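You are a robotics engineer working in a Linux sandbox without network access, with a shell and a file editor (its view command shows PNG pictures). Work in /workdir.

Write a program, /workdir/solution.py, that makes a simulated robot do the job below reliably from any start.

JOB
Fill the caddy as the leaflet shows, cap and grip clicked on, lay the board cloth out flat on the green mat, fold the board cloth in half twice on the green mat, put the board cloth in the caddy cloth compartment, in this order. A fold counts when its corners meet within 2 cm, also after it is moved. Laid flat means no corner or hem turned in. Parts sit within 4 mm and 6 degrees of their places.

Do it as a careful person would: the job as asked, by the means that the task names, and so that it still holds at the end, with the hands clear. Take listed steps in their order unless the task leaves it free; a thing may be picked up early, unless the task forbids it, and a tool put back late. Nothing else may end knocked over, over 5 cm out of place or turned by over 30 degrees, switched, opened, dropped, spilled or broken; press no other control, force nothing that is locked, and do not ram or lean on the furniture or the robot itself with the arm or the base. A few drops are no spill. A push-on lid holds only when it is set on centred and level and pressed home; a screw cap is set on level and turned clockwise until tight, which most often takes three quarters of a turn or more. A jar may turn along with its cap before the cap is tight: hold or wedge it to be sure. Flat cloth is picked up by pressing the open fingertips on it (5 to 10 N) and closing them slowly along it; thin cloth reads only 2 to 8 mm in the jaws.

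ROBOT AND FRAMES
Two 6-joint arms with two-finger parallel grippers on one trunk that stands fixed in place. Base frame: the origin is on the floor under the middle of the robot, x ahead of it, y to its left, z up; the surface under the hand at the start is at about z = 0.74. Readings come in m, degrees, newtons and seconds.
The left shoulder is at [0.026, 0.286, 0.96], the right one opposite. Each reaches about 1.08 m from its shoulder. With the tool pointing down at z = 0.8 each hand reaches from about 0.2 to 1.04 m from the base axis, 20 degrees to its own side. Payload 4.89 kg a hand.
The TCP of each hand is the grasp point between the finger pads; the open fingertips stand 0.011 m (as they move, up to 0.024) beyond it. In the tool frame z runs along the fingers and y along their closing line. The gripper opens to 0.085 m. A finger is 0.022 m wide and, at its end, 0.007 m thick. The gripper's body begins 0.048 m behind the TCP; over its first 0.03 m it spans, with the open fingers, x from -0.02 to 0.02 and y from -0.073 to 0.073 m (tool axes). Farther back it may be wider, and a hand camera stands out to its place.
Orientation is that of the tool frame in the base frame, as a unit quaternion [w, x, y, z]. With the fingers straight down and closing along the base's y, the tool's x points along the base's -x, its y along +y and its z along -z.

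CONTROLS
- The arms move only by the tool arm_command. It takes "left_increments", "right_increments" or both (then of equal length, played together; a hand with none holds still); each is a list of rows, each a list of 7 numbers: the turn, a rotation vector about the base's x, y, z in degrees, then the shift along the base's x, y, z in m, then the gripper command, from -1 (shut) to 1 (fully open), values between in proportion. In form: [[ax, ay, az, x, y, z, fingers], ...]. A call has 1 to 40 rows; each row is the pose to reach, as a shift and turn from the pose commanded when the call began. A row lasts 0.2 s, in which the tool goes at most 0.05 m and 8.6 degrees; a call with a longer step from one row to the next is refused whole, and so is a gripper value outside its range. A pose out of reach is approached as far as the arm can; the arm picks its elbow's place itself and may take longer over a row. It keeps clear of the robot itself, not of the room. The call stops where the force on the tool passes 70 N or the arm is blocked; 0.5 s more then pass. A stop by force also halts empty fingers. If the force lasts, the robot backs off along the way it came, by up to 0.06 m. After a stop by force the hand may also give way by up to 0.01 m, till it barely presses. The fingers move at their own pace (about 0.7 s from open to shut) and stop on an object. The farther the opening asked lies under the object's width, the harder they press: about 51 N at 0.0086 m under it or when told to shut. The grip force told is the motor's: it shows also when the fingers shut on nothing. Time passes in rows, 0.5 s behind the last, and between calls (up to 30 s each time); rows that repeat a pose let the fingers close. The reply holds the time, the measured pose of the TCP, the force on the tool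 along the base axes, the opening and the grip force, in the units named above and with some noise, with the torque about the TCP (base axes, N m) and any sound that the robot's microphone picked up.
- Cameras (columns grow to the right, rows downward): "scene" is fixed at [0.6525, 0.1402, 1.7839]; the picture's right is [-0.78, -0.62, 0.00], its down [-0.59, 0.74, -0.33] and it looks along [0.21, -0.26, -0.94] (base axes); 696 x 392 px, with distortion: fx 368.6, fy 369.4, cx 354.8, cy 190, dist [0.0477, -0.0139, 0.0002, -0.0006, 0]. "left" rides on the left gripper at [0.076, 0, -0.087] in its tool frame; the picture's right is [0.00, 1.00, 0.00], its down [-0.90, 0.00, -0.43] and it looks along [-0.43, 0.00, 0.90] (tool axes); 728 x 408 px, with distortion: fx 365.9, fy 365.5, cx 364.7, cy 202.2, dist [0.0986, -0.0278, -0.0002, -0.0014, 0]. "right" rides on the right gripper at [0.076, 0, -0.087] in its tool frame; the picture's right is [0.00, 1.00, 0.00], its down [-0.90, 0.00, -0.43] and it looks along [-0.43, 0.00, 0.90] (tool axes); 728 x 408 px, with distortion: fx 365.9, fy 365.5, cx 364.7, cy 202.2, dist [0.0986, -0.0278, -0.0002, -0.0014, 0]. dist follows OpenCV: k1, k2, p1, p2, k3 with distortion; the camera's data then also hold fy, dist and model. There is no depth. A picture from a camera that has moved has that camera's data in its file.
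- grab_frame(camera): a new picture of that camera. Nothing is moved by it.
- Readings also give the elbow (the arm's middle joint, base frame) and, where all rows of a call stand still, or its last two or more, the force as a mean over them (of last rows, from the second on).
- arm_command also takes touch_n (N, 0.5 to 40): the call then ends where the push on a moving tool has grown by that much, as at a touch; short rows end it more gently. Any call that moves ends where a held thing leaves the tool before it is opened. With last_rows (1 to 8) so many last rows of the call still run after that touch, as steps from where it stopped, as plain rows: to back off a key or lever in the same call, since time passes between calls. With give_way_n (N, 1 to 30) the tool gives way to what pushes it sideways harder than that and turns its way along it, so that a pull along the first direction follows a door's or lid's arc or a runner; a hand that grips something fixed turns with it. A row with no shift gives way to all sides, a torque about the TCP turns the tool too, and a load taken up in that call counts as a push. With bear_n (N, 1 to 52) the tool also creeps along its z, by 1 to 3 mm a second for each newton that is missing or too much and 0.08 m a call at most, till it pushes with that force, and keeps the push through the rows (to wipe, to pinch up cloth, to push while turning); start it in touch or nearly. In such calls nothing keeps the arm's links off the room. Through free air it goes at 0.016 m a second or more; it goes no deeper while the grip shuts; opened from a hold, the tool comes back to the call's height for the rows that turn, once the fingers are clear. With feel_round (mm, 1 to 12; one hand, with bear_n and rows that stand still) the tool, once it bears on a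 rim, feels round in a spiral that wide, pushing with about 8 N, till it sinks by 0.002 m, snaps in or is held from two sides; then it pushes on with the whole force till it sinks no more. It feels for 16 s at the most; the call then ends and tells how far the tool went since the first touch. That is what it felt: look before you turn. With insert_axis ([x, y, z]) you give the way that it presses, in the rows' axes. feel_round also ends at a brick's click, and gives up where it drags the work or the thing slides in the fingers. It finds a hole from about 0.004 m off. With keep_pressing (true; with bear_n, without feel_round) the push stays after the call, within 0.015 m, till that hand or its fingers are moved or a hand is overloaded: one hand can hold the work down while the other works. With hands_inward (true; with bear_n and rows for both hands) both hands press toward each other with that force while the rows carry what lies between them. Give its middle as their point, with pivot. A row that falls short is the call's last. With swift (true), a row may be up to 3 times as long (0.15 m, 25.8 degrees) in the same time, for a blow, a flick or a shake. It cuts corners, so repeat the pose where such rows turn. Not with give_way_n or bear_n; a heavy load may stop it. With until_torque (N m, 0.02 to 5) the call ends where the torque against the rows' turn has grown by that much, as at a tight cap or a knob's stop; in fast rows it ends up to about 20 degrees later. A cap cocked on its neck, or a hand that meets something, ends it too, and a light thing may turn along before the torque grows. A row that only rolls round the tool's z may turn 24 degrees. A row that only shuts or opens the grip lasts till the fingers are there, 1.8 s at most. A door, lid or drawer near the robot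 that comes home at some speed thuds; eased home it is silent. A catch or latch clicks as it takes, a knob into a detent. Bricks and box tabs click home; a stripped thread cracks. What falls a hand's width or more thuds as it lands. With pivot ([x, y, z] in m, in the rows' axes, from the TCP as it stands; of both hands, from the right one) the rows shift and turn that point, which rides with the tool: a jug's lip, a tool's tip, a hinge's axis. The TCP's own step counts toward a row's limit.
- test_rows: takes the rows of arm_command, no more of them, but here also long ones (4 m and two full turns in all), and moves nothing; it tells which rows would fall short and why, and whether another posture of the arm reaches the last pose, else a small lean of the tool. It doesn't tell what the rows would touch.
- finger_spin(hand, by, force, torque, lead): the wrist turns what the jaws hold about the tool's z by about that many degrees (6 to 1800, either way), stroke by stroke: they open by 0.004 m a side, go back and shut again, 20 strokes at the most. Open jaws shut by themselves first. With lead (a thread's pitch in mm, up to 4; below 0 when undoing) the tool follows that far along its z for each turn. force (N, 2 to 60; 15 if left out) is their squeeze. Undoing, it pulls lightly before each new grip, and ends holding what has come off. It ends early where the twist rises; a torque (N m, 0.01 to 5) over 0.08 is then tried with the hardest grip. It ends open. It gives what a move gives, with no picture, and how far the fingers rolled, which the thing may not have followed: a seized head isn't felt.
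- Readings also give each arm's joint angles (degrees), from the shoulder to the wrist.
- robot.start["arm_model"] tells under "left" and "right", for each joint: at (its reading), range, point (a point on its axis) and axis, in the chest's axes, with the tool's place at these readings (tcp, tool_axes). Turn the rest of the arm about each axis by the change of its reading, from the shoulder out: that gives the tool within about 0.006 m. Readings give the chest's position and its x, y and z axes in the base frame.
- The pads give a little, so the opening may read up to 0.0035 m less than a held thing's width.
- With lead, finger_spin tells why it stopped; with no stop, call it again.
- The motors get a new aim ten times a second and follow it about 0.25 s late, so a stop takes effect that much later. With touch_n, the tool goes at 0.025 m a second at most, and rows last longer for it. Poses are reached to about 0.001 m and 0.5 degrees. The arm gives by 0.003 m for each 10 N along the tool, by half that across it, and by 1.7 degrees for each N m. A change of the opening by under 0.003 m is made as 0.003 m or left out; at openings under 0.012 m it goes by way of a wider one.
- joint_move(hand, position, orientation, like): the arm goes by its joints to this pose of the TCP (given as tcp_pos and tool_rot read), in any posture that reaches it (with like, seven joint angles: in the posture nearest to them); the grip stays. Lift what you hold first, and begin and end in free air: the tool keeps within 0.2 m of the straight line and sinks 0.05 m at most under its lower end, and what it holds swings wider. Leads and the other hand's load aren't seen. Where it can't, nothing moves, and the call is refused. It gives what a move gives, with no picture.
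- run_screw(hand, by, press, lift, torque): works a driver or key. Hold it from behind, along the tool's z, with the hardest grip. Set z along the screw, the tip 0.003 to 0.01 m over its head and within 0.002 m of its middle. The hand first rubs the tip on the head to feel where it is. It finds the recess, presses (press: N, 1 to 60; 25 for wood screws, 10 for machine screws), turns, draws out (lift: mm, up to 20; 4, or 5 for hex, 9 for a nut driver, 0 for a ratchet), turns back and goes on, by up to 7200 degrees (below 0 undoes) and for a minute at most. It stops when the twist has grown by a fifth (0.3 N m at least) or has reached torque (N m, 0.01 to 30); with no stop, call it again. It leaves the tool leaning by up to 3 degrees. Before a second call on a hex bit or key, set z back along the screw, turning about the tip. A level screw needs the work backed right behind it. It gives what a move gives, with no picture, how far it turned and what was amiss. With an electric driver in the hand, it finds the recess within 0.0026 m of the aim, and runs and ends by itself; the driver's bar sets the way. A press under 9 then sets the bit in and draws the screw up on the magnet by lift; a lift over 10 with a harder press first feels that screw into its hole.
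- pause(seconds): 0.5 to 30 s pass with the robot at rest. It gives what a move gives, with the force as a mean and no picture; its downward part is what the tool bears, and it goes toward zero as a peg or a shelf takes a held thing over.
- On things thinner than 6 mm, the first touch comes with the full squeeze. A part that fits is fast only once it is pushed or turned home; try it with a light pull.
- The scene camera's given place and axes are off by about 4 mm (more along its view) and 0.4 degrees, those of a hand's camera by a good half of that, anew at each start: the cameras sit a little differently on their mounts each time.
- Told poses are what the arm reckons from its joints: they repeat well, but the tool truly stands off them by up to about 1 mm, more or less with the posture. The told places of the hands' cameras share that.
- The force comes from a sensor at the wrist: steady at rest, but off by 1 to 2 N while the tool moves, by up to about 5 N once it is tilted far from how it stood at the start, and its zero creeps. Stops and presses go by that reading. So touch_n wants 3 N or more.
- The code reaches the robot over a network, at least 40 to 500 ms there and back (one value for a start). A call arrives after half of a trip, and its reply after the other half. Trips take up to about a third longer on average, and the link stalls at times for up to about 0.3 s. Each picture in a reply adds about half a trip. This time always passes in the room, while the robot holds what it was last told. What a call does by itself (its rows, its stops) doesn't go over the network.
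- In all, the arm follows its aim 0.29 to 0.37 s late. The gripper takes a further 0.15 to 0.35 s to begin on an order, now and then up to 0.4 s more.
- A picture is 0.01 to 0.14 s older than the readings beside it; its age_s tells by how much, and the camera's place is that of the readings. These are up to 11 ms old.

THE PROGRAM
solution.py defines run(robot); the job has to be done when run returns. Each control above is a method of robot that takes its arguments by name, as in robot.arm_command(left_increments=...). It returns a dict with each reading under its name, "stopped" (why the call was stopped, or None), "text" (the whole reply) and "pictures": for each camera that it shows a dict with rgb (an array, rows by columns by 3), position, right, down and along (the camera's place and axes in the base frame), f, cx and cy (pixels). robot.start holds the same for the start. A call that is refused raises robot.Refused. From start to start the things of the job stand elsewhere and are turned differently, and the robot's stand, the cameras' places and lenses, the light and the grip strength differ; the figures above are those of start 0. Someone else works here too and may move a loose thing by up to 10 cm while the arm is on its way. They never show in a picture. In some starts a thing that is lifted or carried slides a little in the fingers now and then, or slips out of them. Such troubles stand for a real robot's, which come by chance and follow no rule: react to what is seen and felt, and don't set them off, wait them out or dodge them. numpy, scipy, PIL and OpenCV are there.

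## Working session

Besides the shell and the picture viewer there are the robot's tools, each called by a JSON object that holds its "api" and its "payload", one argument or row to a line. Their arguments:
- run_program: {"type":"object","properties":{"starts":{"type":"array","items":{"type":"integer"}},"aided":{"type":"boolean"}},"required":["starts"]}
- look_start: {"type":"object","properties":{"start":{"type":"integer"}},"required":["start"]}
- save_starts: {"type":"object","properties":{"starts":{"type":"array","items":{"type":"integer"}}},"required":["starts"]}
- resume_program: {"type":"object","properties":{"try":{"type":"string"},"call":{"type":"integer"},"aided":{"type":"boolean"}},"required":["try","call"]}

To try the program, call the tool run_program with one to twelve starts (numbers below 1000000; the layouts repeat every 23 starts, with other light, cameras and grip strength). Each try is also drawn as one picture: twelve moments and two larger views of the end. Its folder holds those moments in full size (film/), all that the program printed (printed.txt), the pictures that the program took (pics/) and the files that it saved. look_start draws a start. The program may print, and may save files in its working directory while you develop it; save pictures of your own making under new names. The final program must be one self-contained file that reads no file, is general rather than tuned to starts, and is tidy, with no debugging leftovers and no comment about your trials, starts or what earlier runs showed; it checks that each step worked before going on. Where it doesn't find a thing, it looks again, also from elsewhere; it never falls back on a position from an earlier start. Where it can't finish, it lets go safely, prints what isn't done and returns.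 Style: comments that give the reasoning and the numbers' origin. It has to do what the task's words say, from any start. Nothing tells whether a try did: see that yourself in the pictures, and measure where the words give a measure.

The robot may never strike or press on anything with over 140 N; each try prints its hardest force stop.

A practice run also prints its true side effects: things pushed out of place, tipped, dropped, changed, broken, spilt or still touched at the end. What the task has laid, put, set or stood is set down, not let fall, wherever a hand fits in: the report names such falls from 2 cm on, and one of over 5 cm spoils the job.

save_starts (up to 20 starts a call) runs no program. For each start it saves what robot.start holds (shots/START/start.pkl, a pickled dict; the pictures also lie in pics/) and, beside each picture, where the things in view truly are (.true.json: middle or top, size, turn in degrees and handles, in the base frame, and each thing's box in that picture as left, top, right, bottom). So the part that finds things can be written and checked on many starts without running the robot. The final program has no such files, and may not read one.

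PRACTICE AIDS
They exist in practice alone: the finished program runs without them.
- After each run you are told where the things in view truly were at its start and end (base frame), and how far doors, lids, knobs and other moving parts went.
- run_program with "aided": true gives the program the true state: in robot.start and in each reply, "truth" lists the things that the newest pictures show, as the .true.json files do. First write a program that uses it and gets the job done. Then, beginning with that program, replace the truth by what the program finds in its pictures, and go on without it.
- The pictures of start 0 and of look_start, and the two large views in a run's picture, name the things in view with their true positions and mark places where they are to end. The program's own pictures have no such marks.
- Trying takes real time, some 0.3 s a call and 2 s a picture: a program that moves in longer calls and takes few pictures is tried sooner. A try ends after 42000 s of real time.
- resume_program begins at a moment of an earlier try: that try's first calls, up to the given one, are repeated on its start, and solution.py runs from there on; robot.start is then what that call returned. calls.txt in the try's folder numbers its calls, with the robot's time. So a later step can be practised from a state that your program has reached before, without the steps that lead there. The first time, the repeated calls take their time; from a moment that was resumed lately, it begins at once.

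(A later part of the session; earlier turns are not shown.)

```bash
cd /workdir && ls && ls src dev && wc -l src/* && cat src/a_base.py
```

```text
__pycache__
dev
pics
runs
shots
solution.py
src
start0
dev:
a.png
b.png
build.sh
c1.py
chk.py
cl.py
core.py
e1.py
e10.py
e11.py
e12.py
e13.py
e14.py
e15.py
e16.py
e17.py
e18.py
e19.py
e2.py
e20.py
e21.py
e22.py
e23.py
e3.py
e4.py
e5.py
e6.py
e7.py
e8.py
e9.py
g1.py
g2.py
k1.py
lay.py
lib0.py
m1.py
m2.py
rect.py
sheet.py
sheet0.png
sheet1.png
sheet2.png
sheet3.png
showc.py
tile.py
v.py
v1.py
v2.py
v3.py

src:
a_base.py
b_things.py
c_see.py
d_kit.py
t_truth.py
z_dbg.py
  268 src/a_base.py
  120 src/b_things.py
  200 src/c_see.py
  304 src/d_kit.py
   46 src/t_truth.py
   12 src/z_dbg.py
  950 total
"""Fill the board-care caddy, then spread, fold and stow the board cloth.

Lengths are in metres, angles in degrees, forces in newtons, all in the base frame.
A pose is a pair (position, rotation matrix).
"""
import cv2
import numpy as np
from scipy.spatial.transform import Rotation
np.set_printoptions(precision=4, suppress=True, linewidth=170)  #DBG

LEFT, RIGHT = HANDS = ('left', 'right')
SIDE = {LEFT: -1, RIGHT: 1}
TABLE = 0.74
UP = np.array([0., 0., 1.])


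class Trouble(Exception):
    """A step that did not work, even after it was tried again."""


# ---------------------------------------------------------------- geometry

def unit(v):
    v = np.asarray(v, float)
    return v / np.maximum(np.linalg.norm(v, axis=-1, keepdims=True), 1e-12)


def norm(v):
    return np.linalg.norm(v, axis=-1)


def turn(vector):
    return Rotation.from_rotvec(vector, degrees=True).as_matrix()


def turn_of(R):
    return Rotation.from_matrix(R).as_rotvec(degrees=True)


def rx(angle):
    return turn(np.multiply.outer(angle, [1., 0., 0.]))


def ry(angle):
    return turn(np.multiply.outer(angle, [0., 1., 0.]))


def rz(angle):
    return turn(np.multiply.outer(angle, UP))


def at(xy, z):
    return np.array([xy[0], xy[1], z], float)


def bearing(v):
    return np.degrees(np.arctan2(v[1], v[0]))


def heading(angle):
    return np.array([np.cos(np.radians(angle)), np.sin(np.radians(angle))])


def wrap(angle, period=360):
    return (angle + period / 2) % period - period / 2


def grid(*axes):
    """Every combination of the given values, one to a row."""
    return np.stack(np.meshgrid(*axes, indexing='ij'), -1).reshape(-1, len(axes)).astype(float)


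def tool(spin=0., lean=0., roll=0.):
    """Fingers down, leaning toward the bearing `spin`, with the camera on the side behind."""
    return rz(spin) @ ry(-np.asarray(lean)) @ rx(roll) @ np.diag([-1., 1., -1.])


# ---------------------------------------------------------------- the arms' shape

# From robot.start["arm_model"]: the first joints stand here, upper arm and forearm span 0.817,
# the wrist is set off by 0.134 and 0.1, and the TCP lies 0.242 beyond it.
BASE = {LEFT: np.array([0.06, 0.42, 0.96]), RIGHT: np.array([0.06, -0.42, 0.96])}
MAX_STRETCH, MAX_ROLL = 0.806, 172
CAMERA, SIGHT = np.array([0.076, 0., -0.087]), unit([-0.43, 0., 0.90])
OPEN = 0.085


def wrist(hand, p, z):
    """The wrist's centre, the normal of the arm's plane and the middle wrist joint's axis."""
    centre = p - 0.242 * z
    d = centre - BASE[hand]
    offset = np.arcsin(np.minimum(0.134 / np.hypot(d[..., 0], d[..., 1]), 1))
    swing = np.arctan2(d[..., 1], d[..., 0]) - SIDE[hand] * offset
    normal = np.stack([-np.sin(swing), np.cos(swing), 0 * swing], -1)
    return centre, normal, unit(np.cross(z, normal))


def posture(hand, p, R):
    """How far the arm is stretched, and how far its last joint is rolled."""
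    z, x = R[..., 2], R[..., 0]
    centre, normal, axis = wrist(hand, p, z)
    stretch = norm(centre - 0.1 * axis - SIDE[hand] * 0.134 * normal - BASE[hand])
    return stretch, np.degrees(np.arctan2((np.cross(axis, x) * z).sum(-1), -(axis * x).sum(-1)))


def in_reach(hand, p, R):
    stretch, roll = posture(hand, p, R)
    return (stretch < MAX_STRETCH) & (abs(roll) < MAX_ROLL)


def rolled(hand, p, z, roll):
    """The orientation that has its fingers along z and the last joint at that roll."""
    x = turn(-z * roll) @ -wrist(hand, p, z)[2]
    return np.stack([x, np.cross(z, x), z], -1)


def tip(gap):
    """How far the fingertips stand beyond the TCP: they swing on 57 mm links, 11 to 24.5 mm."""
    return -0.0323 + np.sqrt(0.057 ** 2 - (gap / 2 - 0.005) ** 2)


def clearance(hand, p, R, gap, balls):
    """For each pose, the least room between the hand or forearm and the balls (x, y, z, radius)."""
    if not len(balls):
        return np.ones(len(p))
    X = balls[:, :3].astype(np.float32)
    q = ((X - p[:, None]) @ R).astype(np.float32)
    q[..., 1] = abs(q[..., 1])

    def box(low, high):
        return norm(np.maximum(np.maximum(np.float32(low) - q, q - np.float32(high)), 0))

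    def link(a, b):
        d, e = X - a[:, None], (b - a)[:, None]
        share = np.clip((d * e).sum(-1) / (e * e).sum(-1), 0, 1)
        return norm(d - share[..., None] * e) - 0.045

    centre, normal, axis = wrist(hand, p, R[..., 2])
    bend = centre - 0.1 * axis
    forearm = bend - SIDE[hand] * 0.134 * normal
    barrel = np.hypot(np.maximum(norm(q[..., :2]) - 0.039, 0),
                      np.maximum(abs(q[..., 2] + 0.18) - 0.105, 0))
    room = np.min([box([-0.011, gap / 2, -0.03], [0.011, gap / 2 + 0.012, tip(gap)]),  # fingers
                   box([-0.02, 0, -0.08], [0.02, gap / 2 + 0.03, -0.03]),              # knuckles
                   box([0.03, 0, -0.125], [0.10, 0.022, -0.07]),                       # camera
                   box([-0.056, 0, -0.128], [0, 0.018, -0.084]),                       # plug box
                   barrel, link(centre + 0.02 * axis, bend), link(bend, forearm),
                   link(forearm, forearm + 0.2 * unit(BASE[hand] - forearm))], 0)
    return (room - balls[:, 3]).min(1)


def lowest(p, R, gap):
    """The height of the hand's lowest point."""
    corners = np.vstack([grid([-0.011, 0.011], [-gap / 2 - 0.007, gap / 2 + 0.007], [tip(gap)]),
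                         grid([-0.02, 0.02], [-gap / 2 - 0.03, gap / 2 + 0.03], [-0.03]),
                         grid([-0.056, 0.10], [-0.022, 0.022], [-0.075]),
                         grid([-0.04, 0.04], [-0.04, 0.04], [-0.08, -0.28])])
    return p[..., 2] + (R[..., 2, :] @ corners.T).min(-1)


# ---------------------------------------------------------------- moving

class Arms:
    """Moves to poses in the base frame, on top of the robot's rows of increments."""

    def __init__(self, robot):
        self.robot, self.last = robot, robot.start
        self.gap = {hand: OPEN for hand in HANDS}   # the openings asked for
        self.heard = ''

    def pos(self, hand):
        return np.array(self.last[hand + '_tcp_pos'])

    def rot(self, hand):
        return Rotation.from_quat(np.roll(self.last[hand + '_tool_rot'], -1)).as_matrix()

    def pose(self, hand):
        return self.pos(hand), self.rot(hand)

    def opening(self, hand):
        return self.last[hand + '_finger_gap']

    def force(self, hand):
        return np.array(self.last.get(hand + '_mean force', self.last[hand + '_force']))

    def torque(self, hand):
        return np.array(self.last[hand + '_wrist_torque'])

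    def send(self, paths, gaps=None, **options):
        """Play one pose to a row for each hand. True if every row was reached."""
        gaps, done = gaps or {}, 0
        count = len(next(iter(paths.values())))
        finished = True
        while done < count and finished:
            rows = {}
            for hand, path in paths.items():
                p0, R0 = self.pose(hand)
                rows[hand] = []
                for k in range(done, min(done + 40, count)):
                    swing = turn_of(path[k][1] @ R0.T)
                    if norm(swing) > 165:   # a rotation vector would jump at half a turn
                        break
                    gap = gaps[hand][k] if hand in gaps else self.gap[hand]
                    rows[hand].append([*map(float, swing), *map(float, path[k][0] - p0),
                                       float(np.clip(2 * gap / OPEN - 1, -1, 1))])
            size = min(map(len, rows.values()))
            self.last = self.robot.arm_command(
                **{hand + '_increments': rows[hand][:size] for hand in rows}, **options)
            done += size
            self.heard += self.last['text']
            finished = not self.last['stopped'] and 'out of reach' not in self.last['text']
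            self.tell(options)  #DBG
        self.gap.update({hand: gaps[hand][-1] for hand in gaps})
        return finished

    def tell(self, options):  #DBG
        for l in self.last['text'].split('\n'):  #DBG
            if 'force on the tool changed' in l or ('touch_n' in options and 'touch' in l and 'sound' not in l): continue  #DBG
            if any(w in l for w in ('reach', 'sound', 'heard', 'stopped', 'click', 'went', 'left the')): dbg('   !', self.last['time'], l[:230])  #DBG

    def go(self, ways, step=0.045, hold=0, ease=False, **options):
        """Move each hand through its poses in straight lines, `step` to a row.

        The last joint's roll is blended, so that it never winds past its end. `hold` rows of
        standing still follow. An orientation of None keeps the one before.
        """
        ways = {hand: [way] if isinstance(way, tuple) else way for hand, way in ways.items()}
        paths = {hand: [] for hand in ways}
        now = {hand: self.pose(hand) for hand in ways}
        for leg in zip(*ways.values()):
            goal = {hand: (np.array(p, float), now[hand][1] if R is None else R)
                    for hand, (p, R) in zip(ways, leg)}
            rolls = {hand: (posture(hand, *now[hand])[1], posture(hand, *goal[hand])[1])
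                     for hand in ways}
            count = 1
            for hand in ways:
                length = norm(goal[hand][0] - now[hand][0])
                swing = np.degrees(np.arccos(min(1, now[hand][1][:, 2] @ goal[hand][1][:, 2])))
                # A row may turn by 8.6 degrees; the arm's own swing adds to the roll.
                count = max(count, length / step,
                            (abs(rolls[hand][1] - rolls[hand][0]) + swing) / 7.5 + 15 * length)
            count = int(np.ceil(count * (1.5 if ease else 1)))
            for hand in ways:
                (p0, R0), (p1, R1), (roll0, roll1) = now[hand], goal[hand], rolls[hand]
                for t in np.arange(1, count + 1) / count:
                    t = t * t * (3 - 2 * t) if ease else t
                    p, z = p0 + t * (p1 - p0), unit(R0[:, 2] + t * (R1[:, 2] - R0[:, 2]))
                    paths[hand].append((p, rolled(hand, p, z, roll0 + t * (roll1 - roll0))))
            now = goal
        return self.send({hand: path + path[-1:] * hold for hand, path in paths.items()}, **options)

    def move(self, hand, *poses, **options):
        return self.go({hand: list(poses)}, **options)

    def shift(self, hand, by, **options):
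        return self.move(hand, (self.pos(hand) + by, None), **options)

    def grip(self, gaps, rows=1, hold=0, **options):
        """Bring the jaws to these openings, evenly over so many rows."""
        steps = {hand: [*np.linspace(self.gap[hand], gap, rows + 1)[1:], *[gap] * hold]
                 for hand, gap in gaps.items()}
        return self.send({hand: [self.pose(hand)] * (rows + hold) for hand in gaps}, steps, **options)

    def picture(self, camera):
        reply = self.robot.grab_frame(camera=camera)
        self.truth = reply.get('truth')  #DBG
        keep(self, reply['pictures'][camera], camera)  #DBG
        return reply['pictures'][camera]
```

```bash
cd /workdir && cat src/z_dbg.py src/b_things.py src/c_see.py
```

```text
import pickle, os  #DBG
_LOG = []  #DBG
_N = [0]  #DBG
def dbg(*a, loud=False):  #DBG
    line = ' '.join(('%.4f' % x if isinstance(x, float) else str(x)) for x in a)  #DBG
    open('log.txt', 'a').write(line + '\n')  #DBG
    if loud: print(line)  #DBG
def keep(arms, pic, camera):  #DBG
    _N[0] += 1; name = 'v%03d_%s' % (_N[0], camera)  #DBG
    cv2.imwrite(name + '.png', pic['rgb'][:, :, ::-1])  #DBG
    pickle.dump(dict({k: v for k, v in pic.items() if k != 'rgb'}, truth=arms.truth, camera=camera, state={k: v for k, v in arms.last.items() if k.startswith(('left', 'right', 'time'))}), open(name + '.pkl', 'wb'))  #DBG
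    dbg('  pic', name, arms.last['time'])  #DBG
# ---------------------------------------------------------------- the things of the kit
# Sizes were measured in close-ups from the hand camera. Each thing's origin is the middle
# of its foot, with z up.

def ring(radius, z, x=0., y=0., count=32):
    angles = np.arange(count) * 2 * np.pi / count
    return np.stack([x + radius * np.cos(angles), y + radius * np.sin(angles), z + 0 * angles], 1)


def balls_along(xs, ys, zs, radius):
    points = grid(xs, ys, zs)
    return np.c_[points, np.full(len(points), radius)]


class Shape:
    """A part: its convex outline, the balls that stand for it as an obstacle, and its grip."""

    def __init__(self, colour, outline, balls, width, height, length=None, grip_z=None):
        self.colour, self.outline, self.balls = colour, outline, balls
        self.width, self.height = width, height
        self.length = length     # boxes only: along their x
        self.grip_z = grip_z     # tall parts only: where the TCP takes them


def box_shape(colour, height):
    return Shape(colour, grid([-0.0545, 0.0545], [-0.0235, 0.0235], [0, height]),
                 balls_along(np.linspace(-0.047, 0.047, 7), [-0.016, 0, 0.016], [0.014], 0.009),
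                 0.047, height, length=0.109)


def round_shape(colour, profile, height, grip_z=None):
    radius = max(r for r, _ in profile)
    zs = np.arange(height - 0.006, 0, -0.012)
    balls = balls_along([0], [0], zs, radius)
    balls[:, 3] = np.interp(zs, [z for _, z in profile], [r for r, _ in profile])
    outline = np.vstack([ring(r, z) for r, z in profile])
    return Shape(colour, outline, balls, 2 * radius, height, grip_z=grip_z)


PENS = ('black pen', 'blue pen', 'red pen', 'green pen')
SHAPES = {
    'pad': box_shape('black', 0.016),
    'grip': box_shape('yellow', 0.022),
    'bottle': round_shape('teal', [(0.02, 0.001), (0.02, 0.076), (0.0175, 0.084), (0.0125, 0.089)],
                          0.116, 0.076),
    'cap': round_shape('teal', [(0.0125, 0), (0.0125, 0.029), (0.0115, 0.03)], 0.03),
    **{pen: round_shape(pen.split()[0], [(0.008, 0), (0.008, 0.131), (0.0065, 0.134)], 0.134, 0.121)
       for pen in PENS},
}

# The caddy: a cloth compartment at -y, and at +y a block with the holes.
CADDY_HALF, CADDY_TOP, CADDY_FLOOR = np.array([0.105, 0.156]), 0.036, 0.004
COMPARTMENT = np.array([0., -0.052, CADDY_FLOOR])
RECESS, BOTTLE_HOLE = np.array([-0.0342, 0.0815, 0.028]), np.array([0.074, 0.102, 0.006])
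PEN_HOLES = [np.array([-0.083 + 0.0365 * k, 0.134, 0.006]) for k in range(4)]
DOTS = [at(hole - [0, 0.0175, 0], CADDY_TOP) for hole in PEN_HOLES]
CADDY_MARKS = [*(ring(0.0087, CADDY_TOP - 0.0005, *hole[:2]) for hole in PEN_HOLES),
               *(ring(0.0045, CADDY_TOP, *dot[:2]) for dot in DOTS),
               ring(0.0207, CADDY_TOP - 0.0005, *BOTTLE_HOLE[:2])]
MAT_HALF, MAT_Z = np.array([0.183, 0.167]), TABLE + 0.002
CADDY_BALLS = np.vstack([
    balls_along([-0.102, 0.102], np.arange(-0.153, 0.05, 0.017), [0.026], 0.006),
    balls_along(np.linspace(-0.102, 0.102, 13), [-0.153], [0.026], 0.006),
    balls_along(np.linspace(-0.095, 0.095, 10), np.linspace(0.057, 0.146, 5), [0.024], 0.012)])


class Thing:
    def __init__(self, name, p, R=None, sunk=-1.):
        self.name, self.p = name, np.array(p, float)
        self.R = np.eye(3) if R is None else R
        self.shape = SHAPES.get(name)
        self.sunk = sunk    # up to this height it is out of sight in a hole
        self.match = self.seen = self.views = 0

    def rated(self, match, seen, views):
        self.match, self.seen, self.views = match, seen, views
        return self

    @property
    def yaw(self):
        return bearing(self.R[:, 0])

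    @property
    def upright(self):
        return self.R[2, 2] > 0.95

    @property
    def middle(self):
        return self.place([0, 0, self.shape.height / 2] if self.shape else [0, 0, 0])

    def place(self, local):
        """Points of the thing's own frame in the base frame."""
        return self.p + np.asarray(local, float) @ self.R.T

    def moved(self, by):
        """The same thing, shifted by[:3] and turned by[3:] about its middle."""
        swing, middle = turn(by[3:]), self.middle
        return Thing(self.name, middle + by[:3] + swing @ (self.p - middle), swing @ self.R, self.sunk)

    def pieces(self):
        """The convex pieces by which it is known in a picture, with their colours."""
        if self.name == 'caddy':
            return [(mark, 'mark') for mark in CADDY_MARKS]
        if self.name == 'mat':
            return [(grid(MAT_HALF[0] * np.array([-1, 1]), MAT_HALF[1] * np.array([-1, 1]), [0]), 'mat')]
        return [(self.shape.outline, self.shape.colour)]

    def hides(self, other, eye):
        return (self.shape is not None and self.name != other.name
                and (other.shape is None or norm(self.middle - eye) < norm(other.middle - eye)))

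    def balls(self):
        local = CADDY_BALLS if self.name == 'caddy' else self.shape.balls
        return np.c_[self.place(local[:, :3]), local[:, 3]]


def room_between(balls, others):
    if not len(others):
        return 1.
    return (norm(balls[:, None, :3] - others[:, :3]) - balls[:, None, 3] - others[:, 3]).min()
# ---------------------------------------------------------------- pictures

def looks(colour, rgb):
    """Which pixels have this colour. They are scaled so that the bare table reads 1, 1, 1.

    On that scale the grip reads 1.1, 0.87, 0.24, the cloth 0.88, 0.46, 0.21, the bottle
    0.28, 0.69, 0.68, the mat 0.29, 0.46, 0.39, the caddy 0.72, 0.75, 0.8 and the pad 0.3.
    """
    total = rgb.sum(-1) + 0.05
    r, g, b = (rgb[..., k] / total for k in range(3))
    return {
        'yellow': lambda: (g - b > 0.15) & (g > 0.66 * r) & (r > g),
        'orange': lambda: (r - g > 0.12) & (g - b > 0.03) & (g < 0.68 * r),
        'red': lambda: (r - g > 0.2) & (g - b < 0.06),
        'green': lambda: (g - b > 0.13) & (g - r > 0.15),
        'blue': lambda: b - np.maximum(r, g) > 0.12,
        'teal': lambda: (b - r > 0.145) & (g - r > 0.13) & (b - g < 0.08),
        'mat': lambda: (g - r > 0.07) & (b - r < 0.16) & (g - b > 0.02) & (g - b < 0.15),
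        'black': lambda: (total < 1.4) & (abs(g - r) < 0.06) & (abs(b - g) < 0.06),
        'grey': lambda: (total > 1.2) & (b - r > 0.018) & (b - r < 0.08) & (abs(2 * g - r - b) < 0.04),
    }[colour]()


def border(colour, inside, outside):
    """Whether a step from one colour to the next can be the border of a thing of that colour."""
    if colour == 'mark':    # a hole or a dot, in the caddy's plain top
        return (inside.min(-1) < 0.8 * outside.min(-1)) & (outside.min(-1) > 0.7 * outside.max(-1))
    if colour == 'black':   # also against the mat, and against the caddy's shaded walls
        return looks(colour, inside) & (outside.sum(-1) > 1.3 * inside.sum(-1))
    return looks(colour, inside) & ~looks(colour, outside)


class Picture:
    """A camera's picture. `mount` is that camera's error: three shifts, three turns."""

    def __init__(self, data, mount, hand=None):
        self.data, self.mount = data, mount
        self.axes = np.stack([data['right'], data['down'], data['along']], 1)
        rgb = cv2.GaussianBlur(data['rgb'].astype(np.float32), (0, 0), 0.7)
        plain = rgb[rgb.min(2) > 0.7 * rgb.max(2)]
        level = plain.sum(1)
        low, high = np.percentile(level, [65, 92])
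        self.rgb = rgb / np.median(plain[(level >= low) & (level <= high)], 0)
        self.size = np.array(rgb.shape[1::-1])
        self.free = np.ones(rgb.shape[:2], np.uint8)    # not covered by the hand's own fingers
        if hand:
            p, R, gap = hand
            for side in (-1, 1):
                pad = grid([-0.012, 0.012], [gap / 2 - 0.001, gap / 2 + 0.009], [tip(gap) + 0.001, -0.02])
                link = np.vstack([grid([-0.013, 0.013], [gap / 2 - 0.001, gap / 2 + 0.019], [tip(gap) - 0.022]),
                                  grid([-0.021, 0.021], [gap / 2 - 0.008, gap / 2 + 0.02], [tip(gap) - 0.04]),
                                  grid([-0.021, 0.021], [gap / 2 - 0.02, 0.075], [-0.06])])
                for points in (pad, link):
                    self.cover(self.free, p + points * [1, side, 1] @ R.T)

    @property
    def eye(self):
        return self.data['position'] + self.axes @ self.mount[:3]

    def rays(self, X, nudge=0):
        """Points in the camera's own frame."""
        mount = self.mount + nudge
        return ((X - self.data['position']) @ self.axes - mount[:3]) @ turn(mount[3:])

    def project(self, X, nudge=0):
        d = self.rays(np.asarray(X, float), nudge)
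        x, y = (d[..., k] / np.maximum(d[..., 2], 1e-3) for k in (0, 1))
        k1, k2, p1, p2, _ = self.data['dist']
        r2 = np.minimum(x * x + y * y, 2.)    # the lens's formula turns back outside the picture
        k = 1 + r2 * (k1 + r2 * k2)
        u = x * k + 2 * p1 * x * y + p2 * (r2 + 2 * np.minimum(x * x, 2))
        v = y * k + 2 * p2 * x * y + p1 * (r2 + 2 * np.minimum(y * y, 2))
        return np.stack([self.data['f'] * u + self.data['cx'],
                         self.data['fy'] * v + self.data['cy']], -1).clip(-3000, 3000)

    def cover(self, mask, X):
        cv2.fillConvexPoly(mask, cv2.convexHull(self.project(X).round().astype(np.int32)), 0)

    def sample(self, uv, image=None):
        uv = uv.astype(np.float32)
        return cv2.remap(self.rgb if image is None else image, uv[..., 0], uv[..., 1], cv2.INTER_LINEAR)

    def outline(self, thing, points, colour, reach, free):
        """Points of a convex piece's outline, their normals, and how far off the picture has them."""
        d = self.rays(thing.place(points))
        if d[:, 2].min() < 0.02:
            return None
        flat = self.data['f'] * d[:, :2] / d[:, 2:]
        a = cv2.convexHull(flat.astype(np.float32), returnPoints=False)[:, 0]
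        b = np.roll(a, -1)
        ends = np.cumsum(norm(flat[b] - flat[a]))
        along = np.arange(0.5, ends[-1], 3.)
        k = np.searchsorted(ends, along)
        share = 1 - (ends[k] - along) / norm(flat[b] - flat[a])[k]
        local = points[a[k]] + share[:, None] * (points[b[k]] - points[a[k]])
        normal = unit(flat[b] - flat[a])[k] @ [[0, -1], [1, 0]]
        uv = self.project(thing.place(local))
        shown = self.sample(uv[:, None] + normal[:, None] * [[-3], [3]], free).min(1) > 0
        shown &= local[:, 2] >= thing.sunk
        if not shown.any():
            return None
        local, normal, uv = local[shown], normal[shown], uv[shown]
        t = np.arange(-reach - 2, reach + 2.1, 0.5)
        rgb = self.sample(uv[:, None] + normal[:, None] * t[:, None])
        step = norm(rgb[:, 6:-2] - rgb[:, 2:-6])
        t = t[4:-4]
        score = step * border(colour, rgb[:, :-8], rgb[:, 8:]) * np.exp(-0.5 * (t / reach) ** 2)
        # The edge lies at the middle of the steepest stretch.
        near = abs(t - t[score.argmax(1)][:, None]) < 1.6
        weight = near * np.maximum(step - 0.5 * (step * near).max(1, keepdims=True), 0) + 1e-9
        offset = (weight * t).sum(1) / weight.sum(1)
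        return local, normal, np.where(score.max(1) > 0.015, offset, np.nan), shown.mean()


# How far a fit may move a thing from its first guess: three shifts, three turns.
STANDING = (0.05, 0.05, 0.0007, 0.1, 0.1, 20)
NEARLY_LEVEL = (0.05, 0.05, 0.0015, 0.5, 0.5, 10)   # the caddy can rest on the mat's 2 mm edge
ANY_WAY = (0.05, 0.05, 0.02, 20, 20, 20)
IN_HAND = (0.001, 0.001, 0.01, 0.7, 0.7, 0.7)       # what slides, slides down


def fit(thing, pictures, freedom, others=(), reaches=(8, 5, 3, 2.5), calibrate=False):
    """Move a thing until its outline lies on the pictures' edges.

    `others` may hide it. With `calibrate` the camera's mount is fitted too. The result has
    `match`, the share of its outline in view that lies on an edge, and `seen`, their number.
    """
    frees = []
    for picture in pictures:
        frees.append(picture.free.copy())
        for other in others:
            if other.hides(thing, picture.eye):
                picture.cover(frees[-1], other.place(other.shape.outline))
    # The mounts are off by some 2.5 mm and 0.25 degrees.
    sigma = np.array([*freedom, *([0.003] * 3 + [0.3] * 3 if calibrate else [])])
    nudges = np.diag(np.tile([1e-4] * 3 + [0.05] * 3, len(sigma) // 6))
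    total = np.zeros(len(sigma))
    for reach in reaches:
        slopes, offsets, views = [], [], []
        for picture, free in zip(pictures, frees):
            found = [picture.outline(thing, points, colour, reach, free) for points, colour in thing.pieces()]
            found = [f for f in found if f is not None]
            if found:
                local, normal, offset = (np.concatenate([f[k] for f in found]) for k in range(3))
                uv = picture.project(thing.place(local))
                slopes.append(np.stack([
                    ((picture.project(thing.moved(n[:6]).place(local), n[6:] if calibrate else 0) - uv)
                     * normal).sum(1) / n.sum() for n in nudges], 1))
                offsets.append(offset)
                views.append(max(f[3] for f in found))
        if not offsets:
            return thing.rated(0, 0, 0)
        J, r = np.vstack(slopes), np.concatenate(offsets)
        count, J, r = len(r), J[~np.isnan(r)], r[~np.isnan(r)]
        step = np.zeros(len(sigma))
        for scale in np.array([1, 0.5, 0.3, 0.3]) * reach:
            weight = 0.5 / (1 + ((r - J @ step) / scale) ** 2) ** 2
            step = np.linalg.solve(J.T * weight @ J + np.diag(sigma ** -2.),
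                                   J.T @ (weight * r) - total / sigma ** 2)
        thing, total = thing.moved(step[:6]), total + step
        if calibrate:
            pictures[0].mount += step[6:]
    good = np.sum(abs(r - J @ step) < 1.2)
    return thing.rated(good / count, good, sum(views))


class Plan:
    """A grid over the table, on which pictures are laid as seen from straight above."""

    def __init__(self, low, high, cell):
        self.low, self.cell = np.array(low[:2], float), cell
        xs, ys = (np.arange(low[k], high[k], cell) for k in (0, 1))
        self.xy = grid(xs, ys).reshape(len(xs), len(ys), 2)

    def where(self, picture, z):
        return picture.project(np.dstack([self.xy, np.full(self.xy.shape[:2], z)]))

    def votes(self, pictures, colour, heights):
        """For each cell, the least share of the pictures that has the colour at these heights."""
        shares = []
        for z in heights:
            yes, shown = 0, 0
            for picture in pictures:
                uv = self.where(picture, z)
                free = picture.sample(uv, picture.free) > 0
                yes, shown = yes + (looks(colour, picture.sample(uv)) & free), shown + 1. * free
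            shares.append(yes / np.maximum(shown, 1))
        return np.min(shares, 0)

    def patches(self, mask, least):
        """The cells of each connected patch of at least that area, the largest first."""
        count, labels, stats, _ = cv2.connectedComponentsWithStats(mask.astype(np.uint8))
        order = 1 + np.argsort(-stats[1:, cv2.CC_STAT_AREA])
        return [self.xy[labels == k] for k in order if stats[k, cv2.CC_STAT_AREA] * self.cell ** 2 >= least]


def rectangle(xy):
    """The middle of the smallest rectangle round these points, and its long side's bearing."""
    corners = cv2.boxPoints(cv2.minAreaRect(xy.astype(np.float32)))
    return corners.mean(0), bearing(max(corners[1:3] - corners[:2], key=norm))
```

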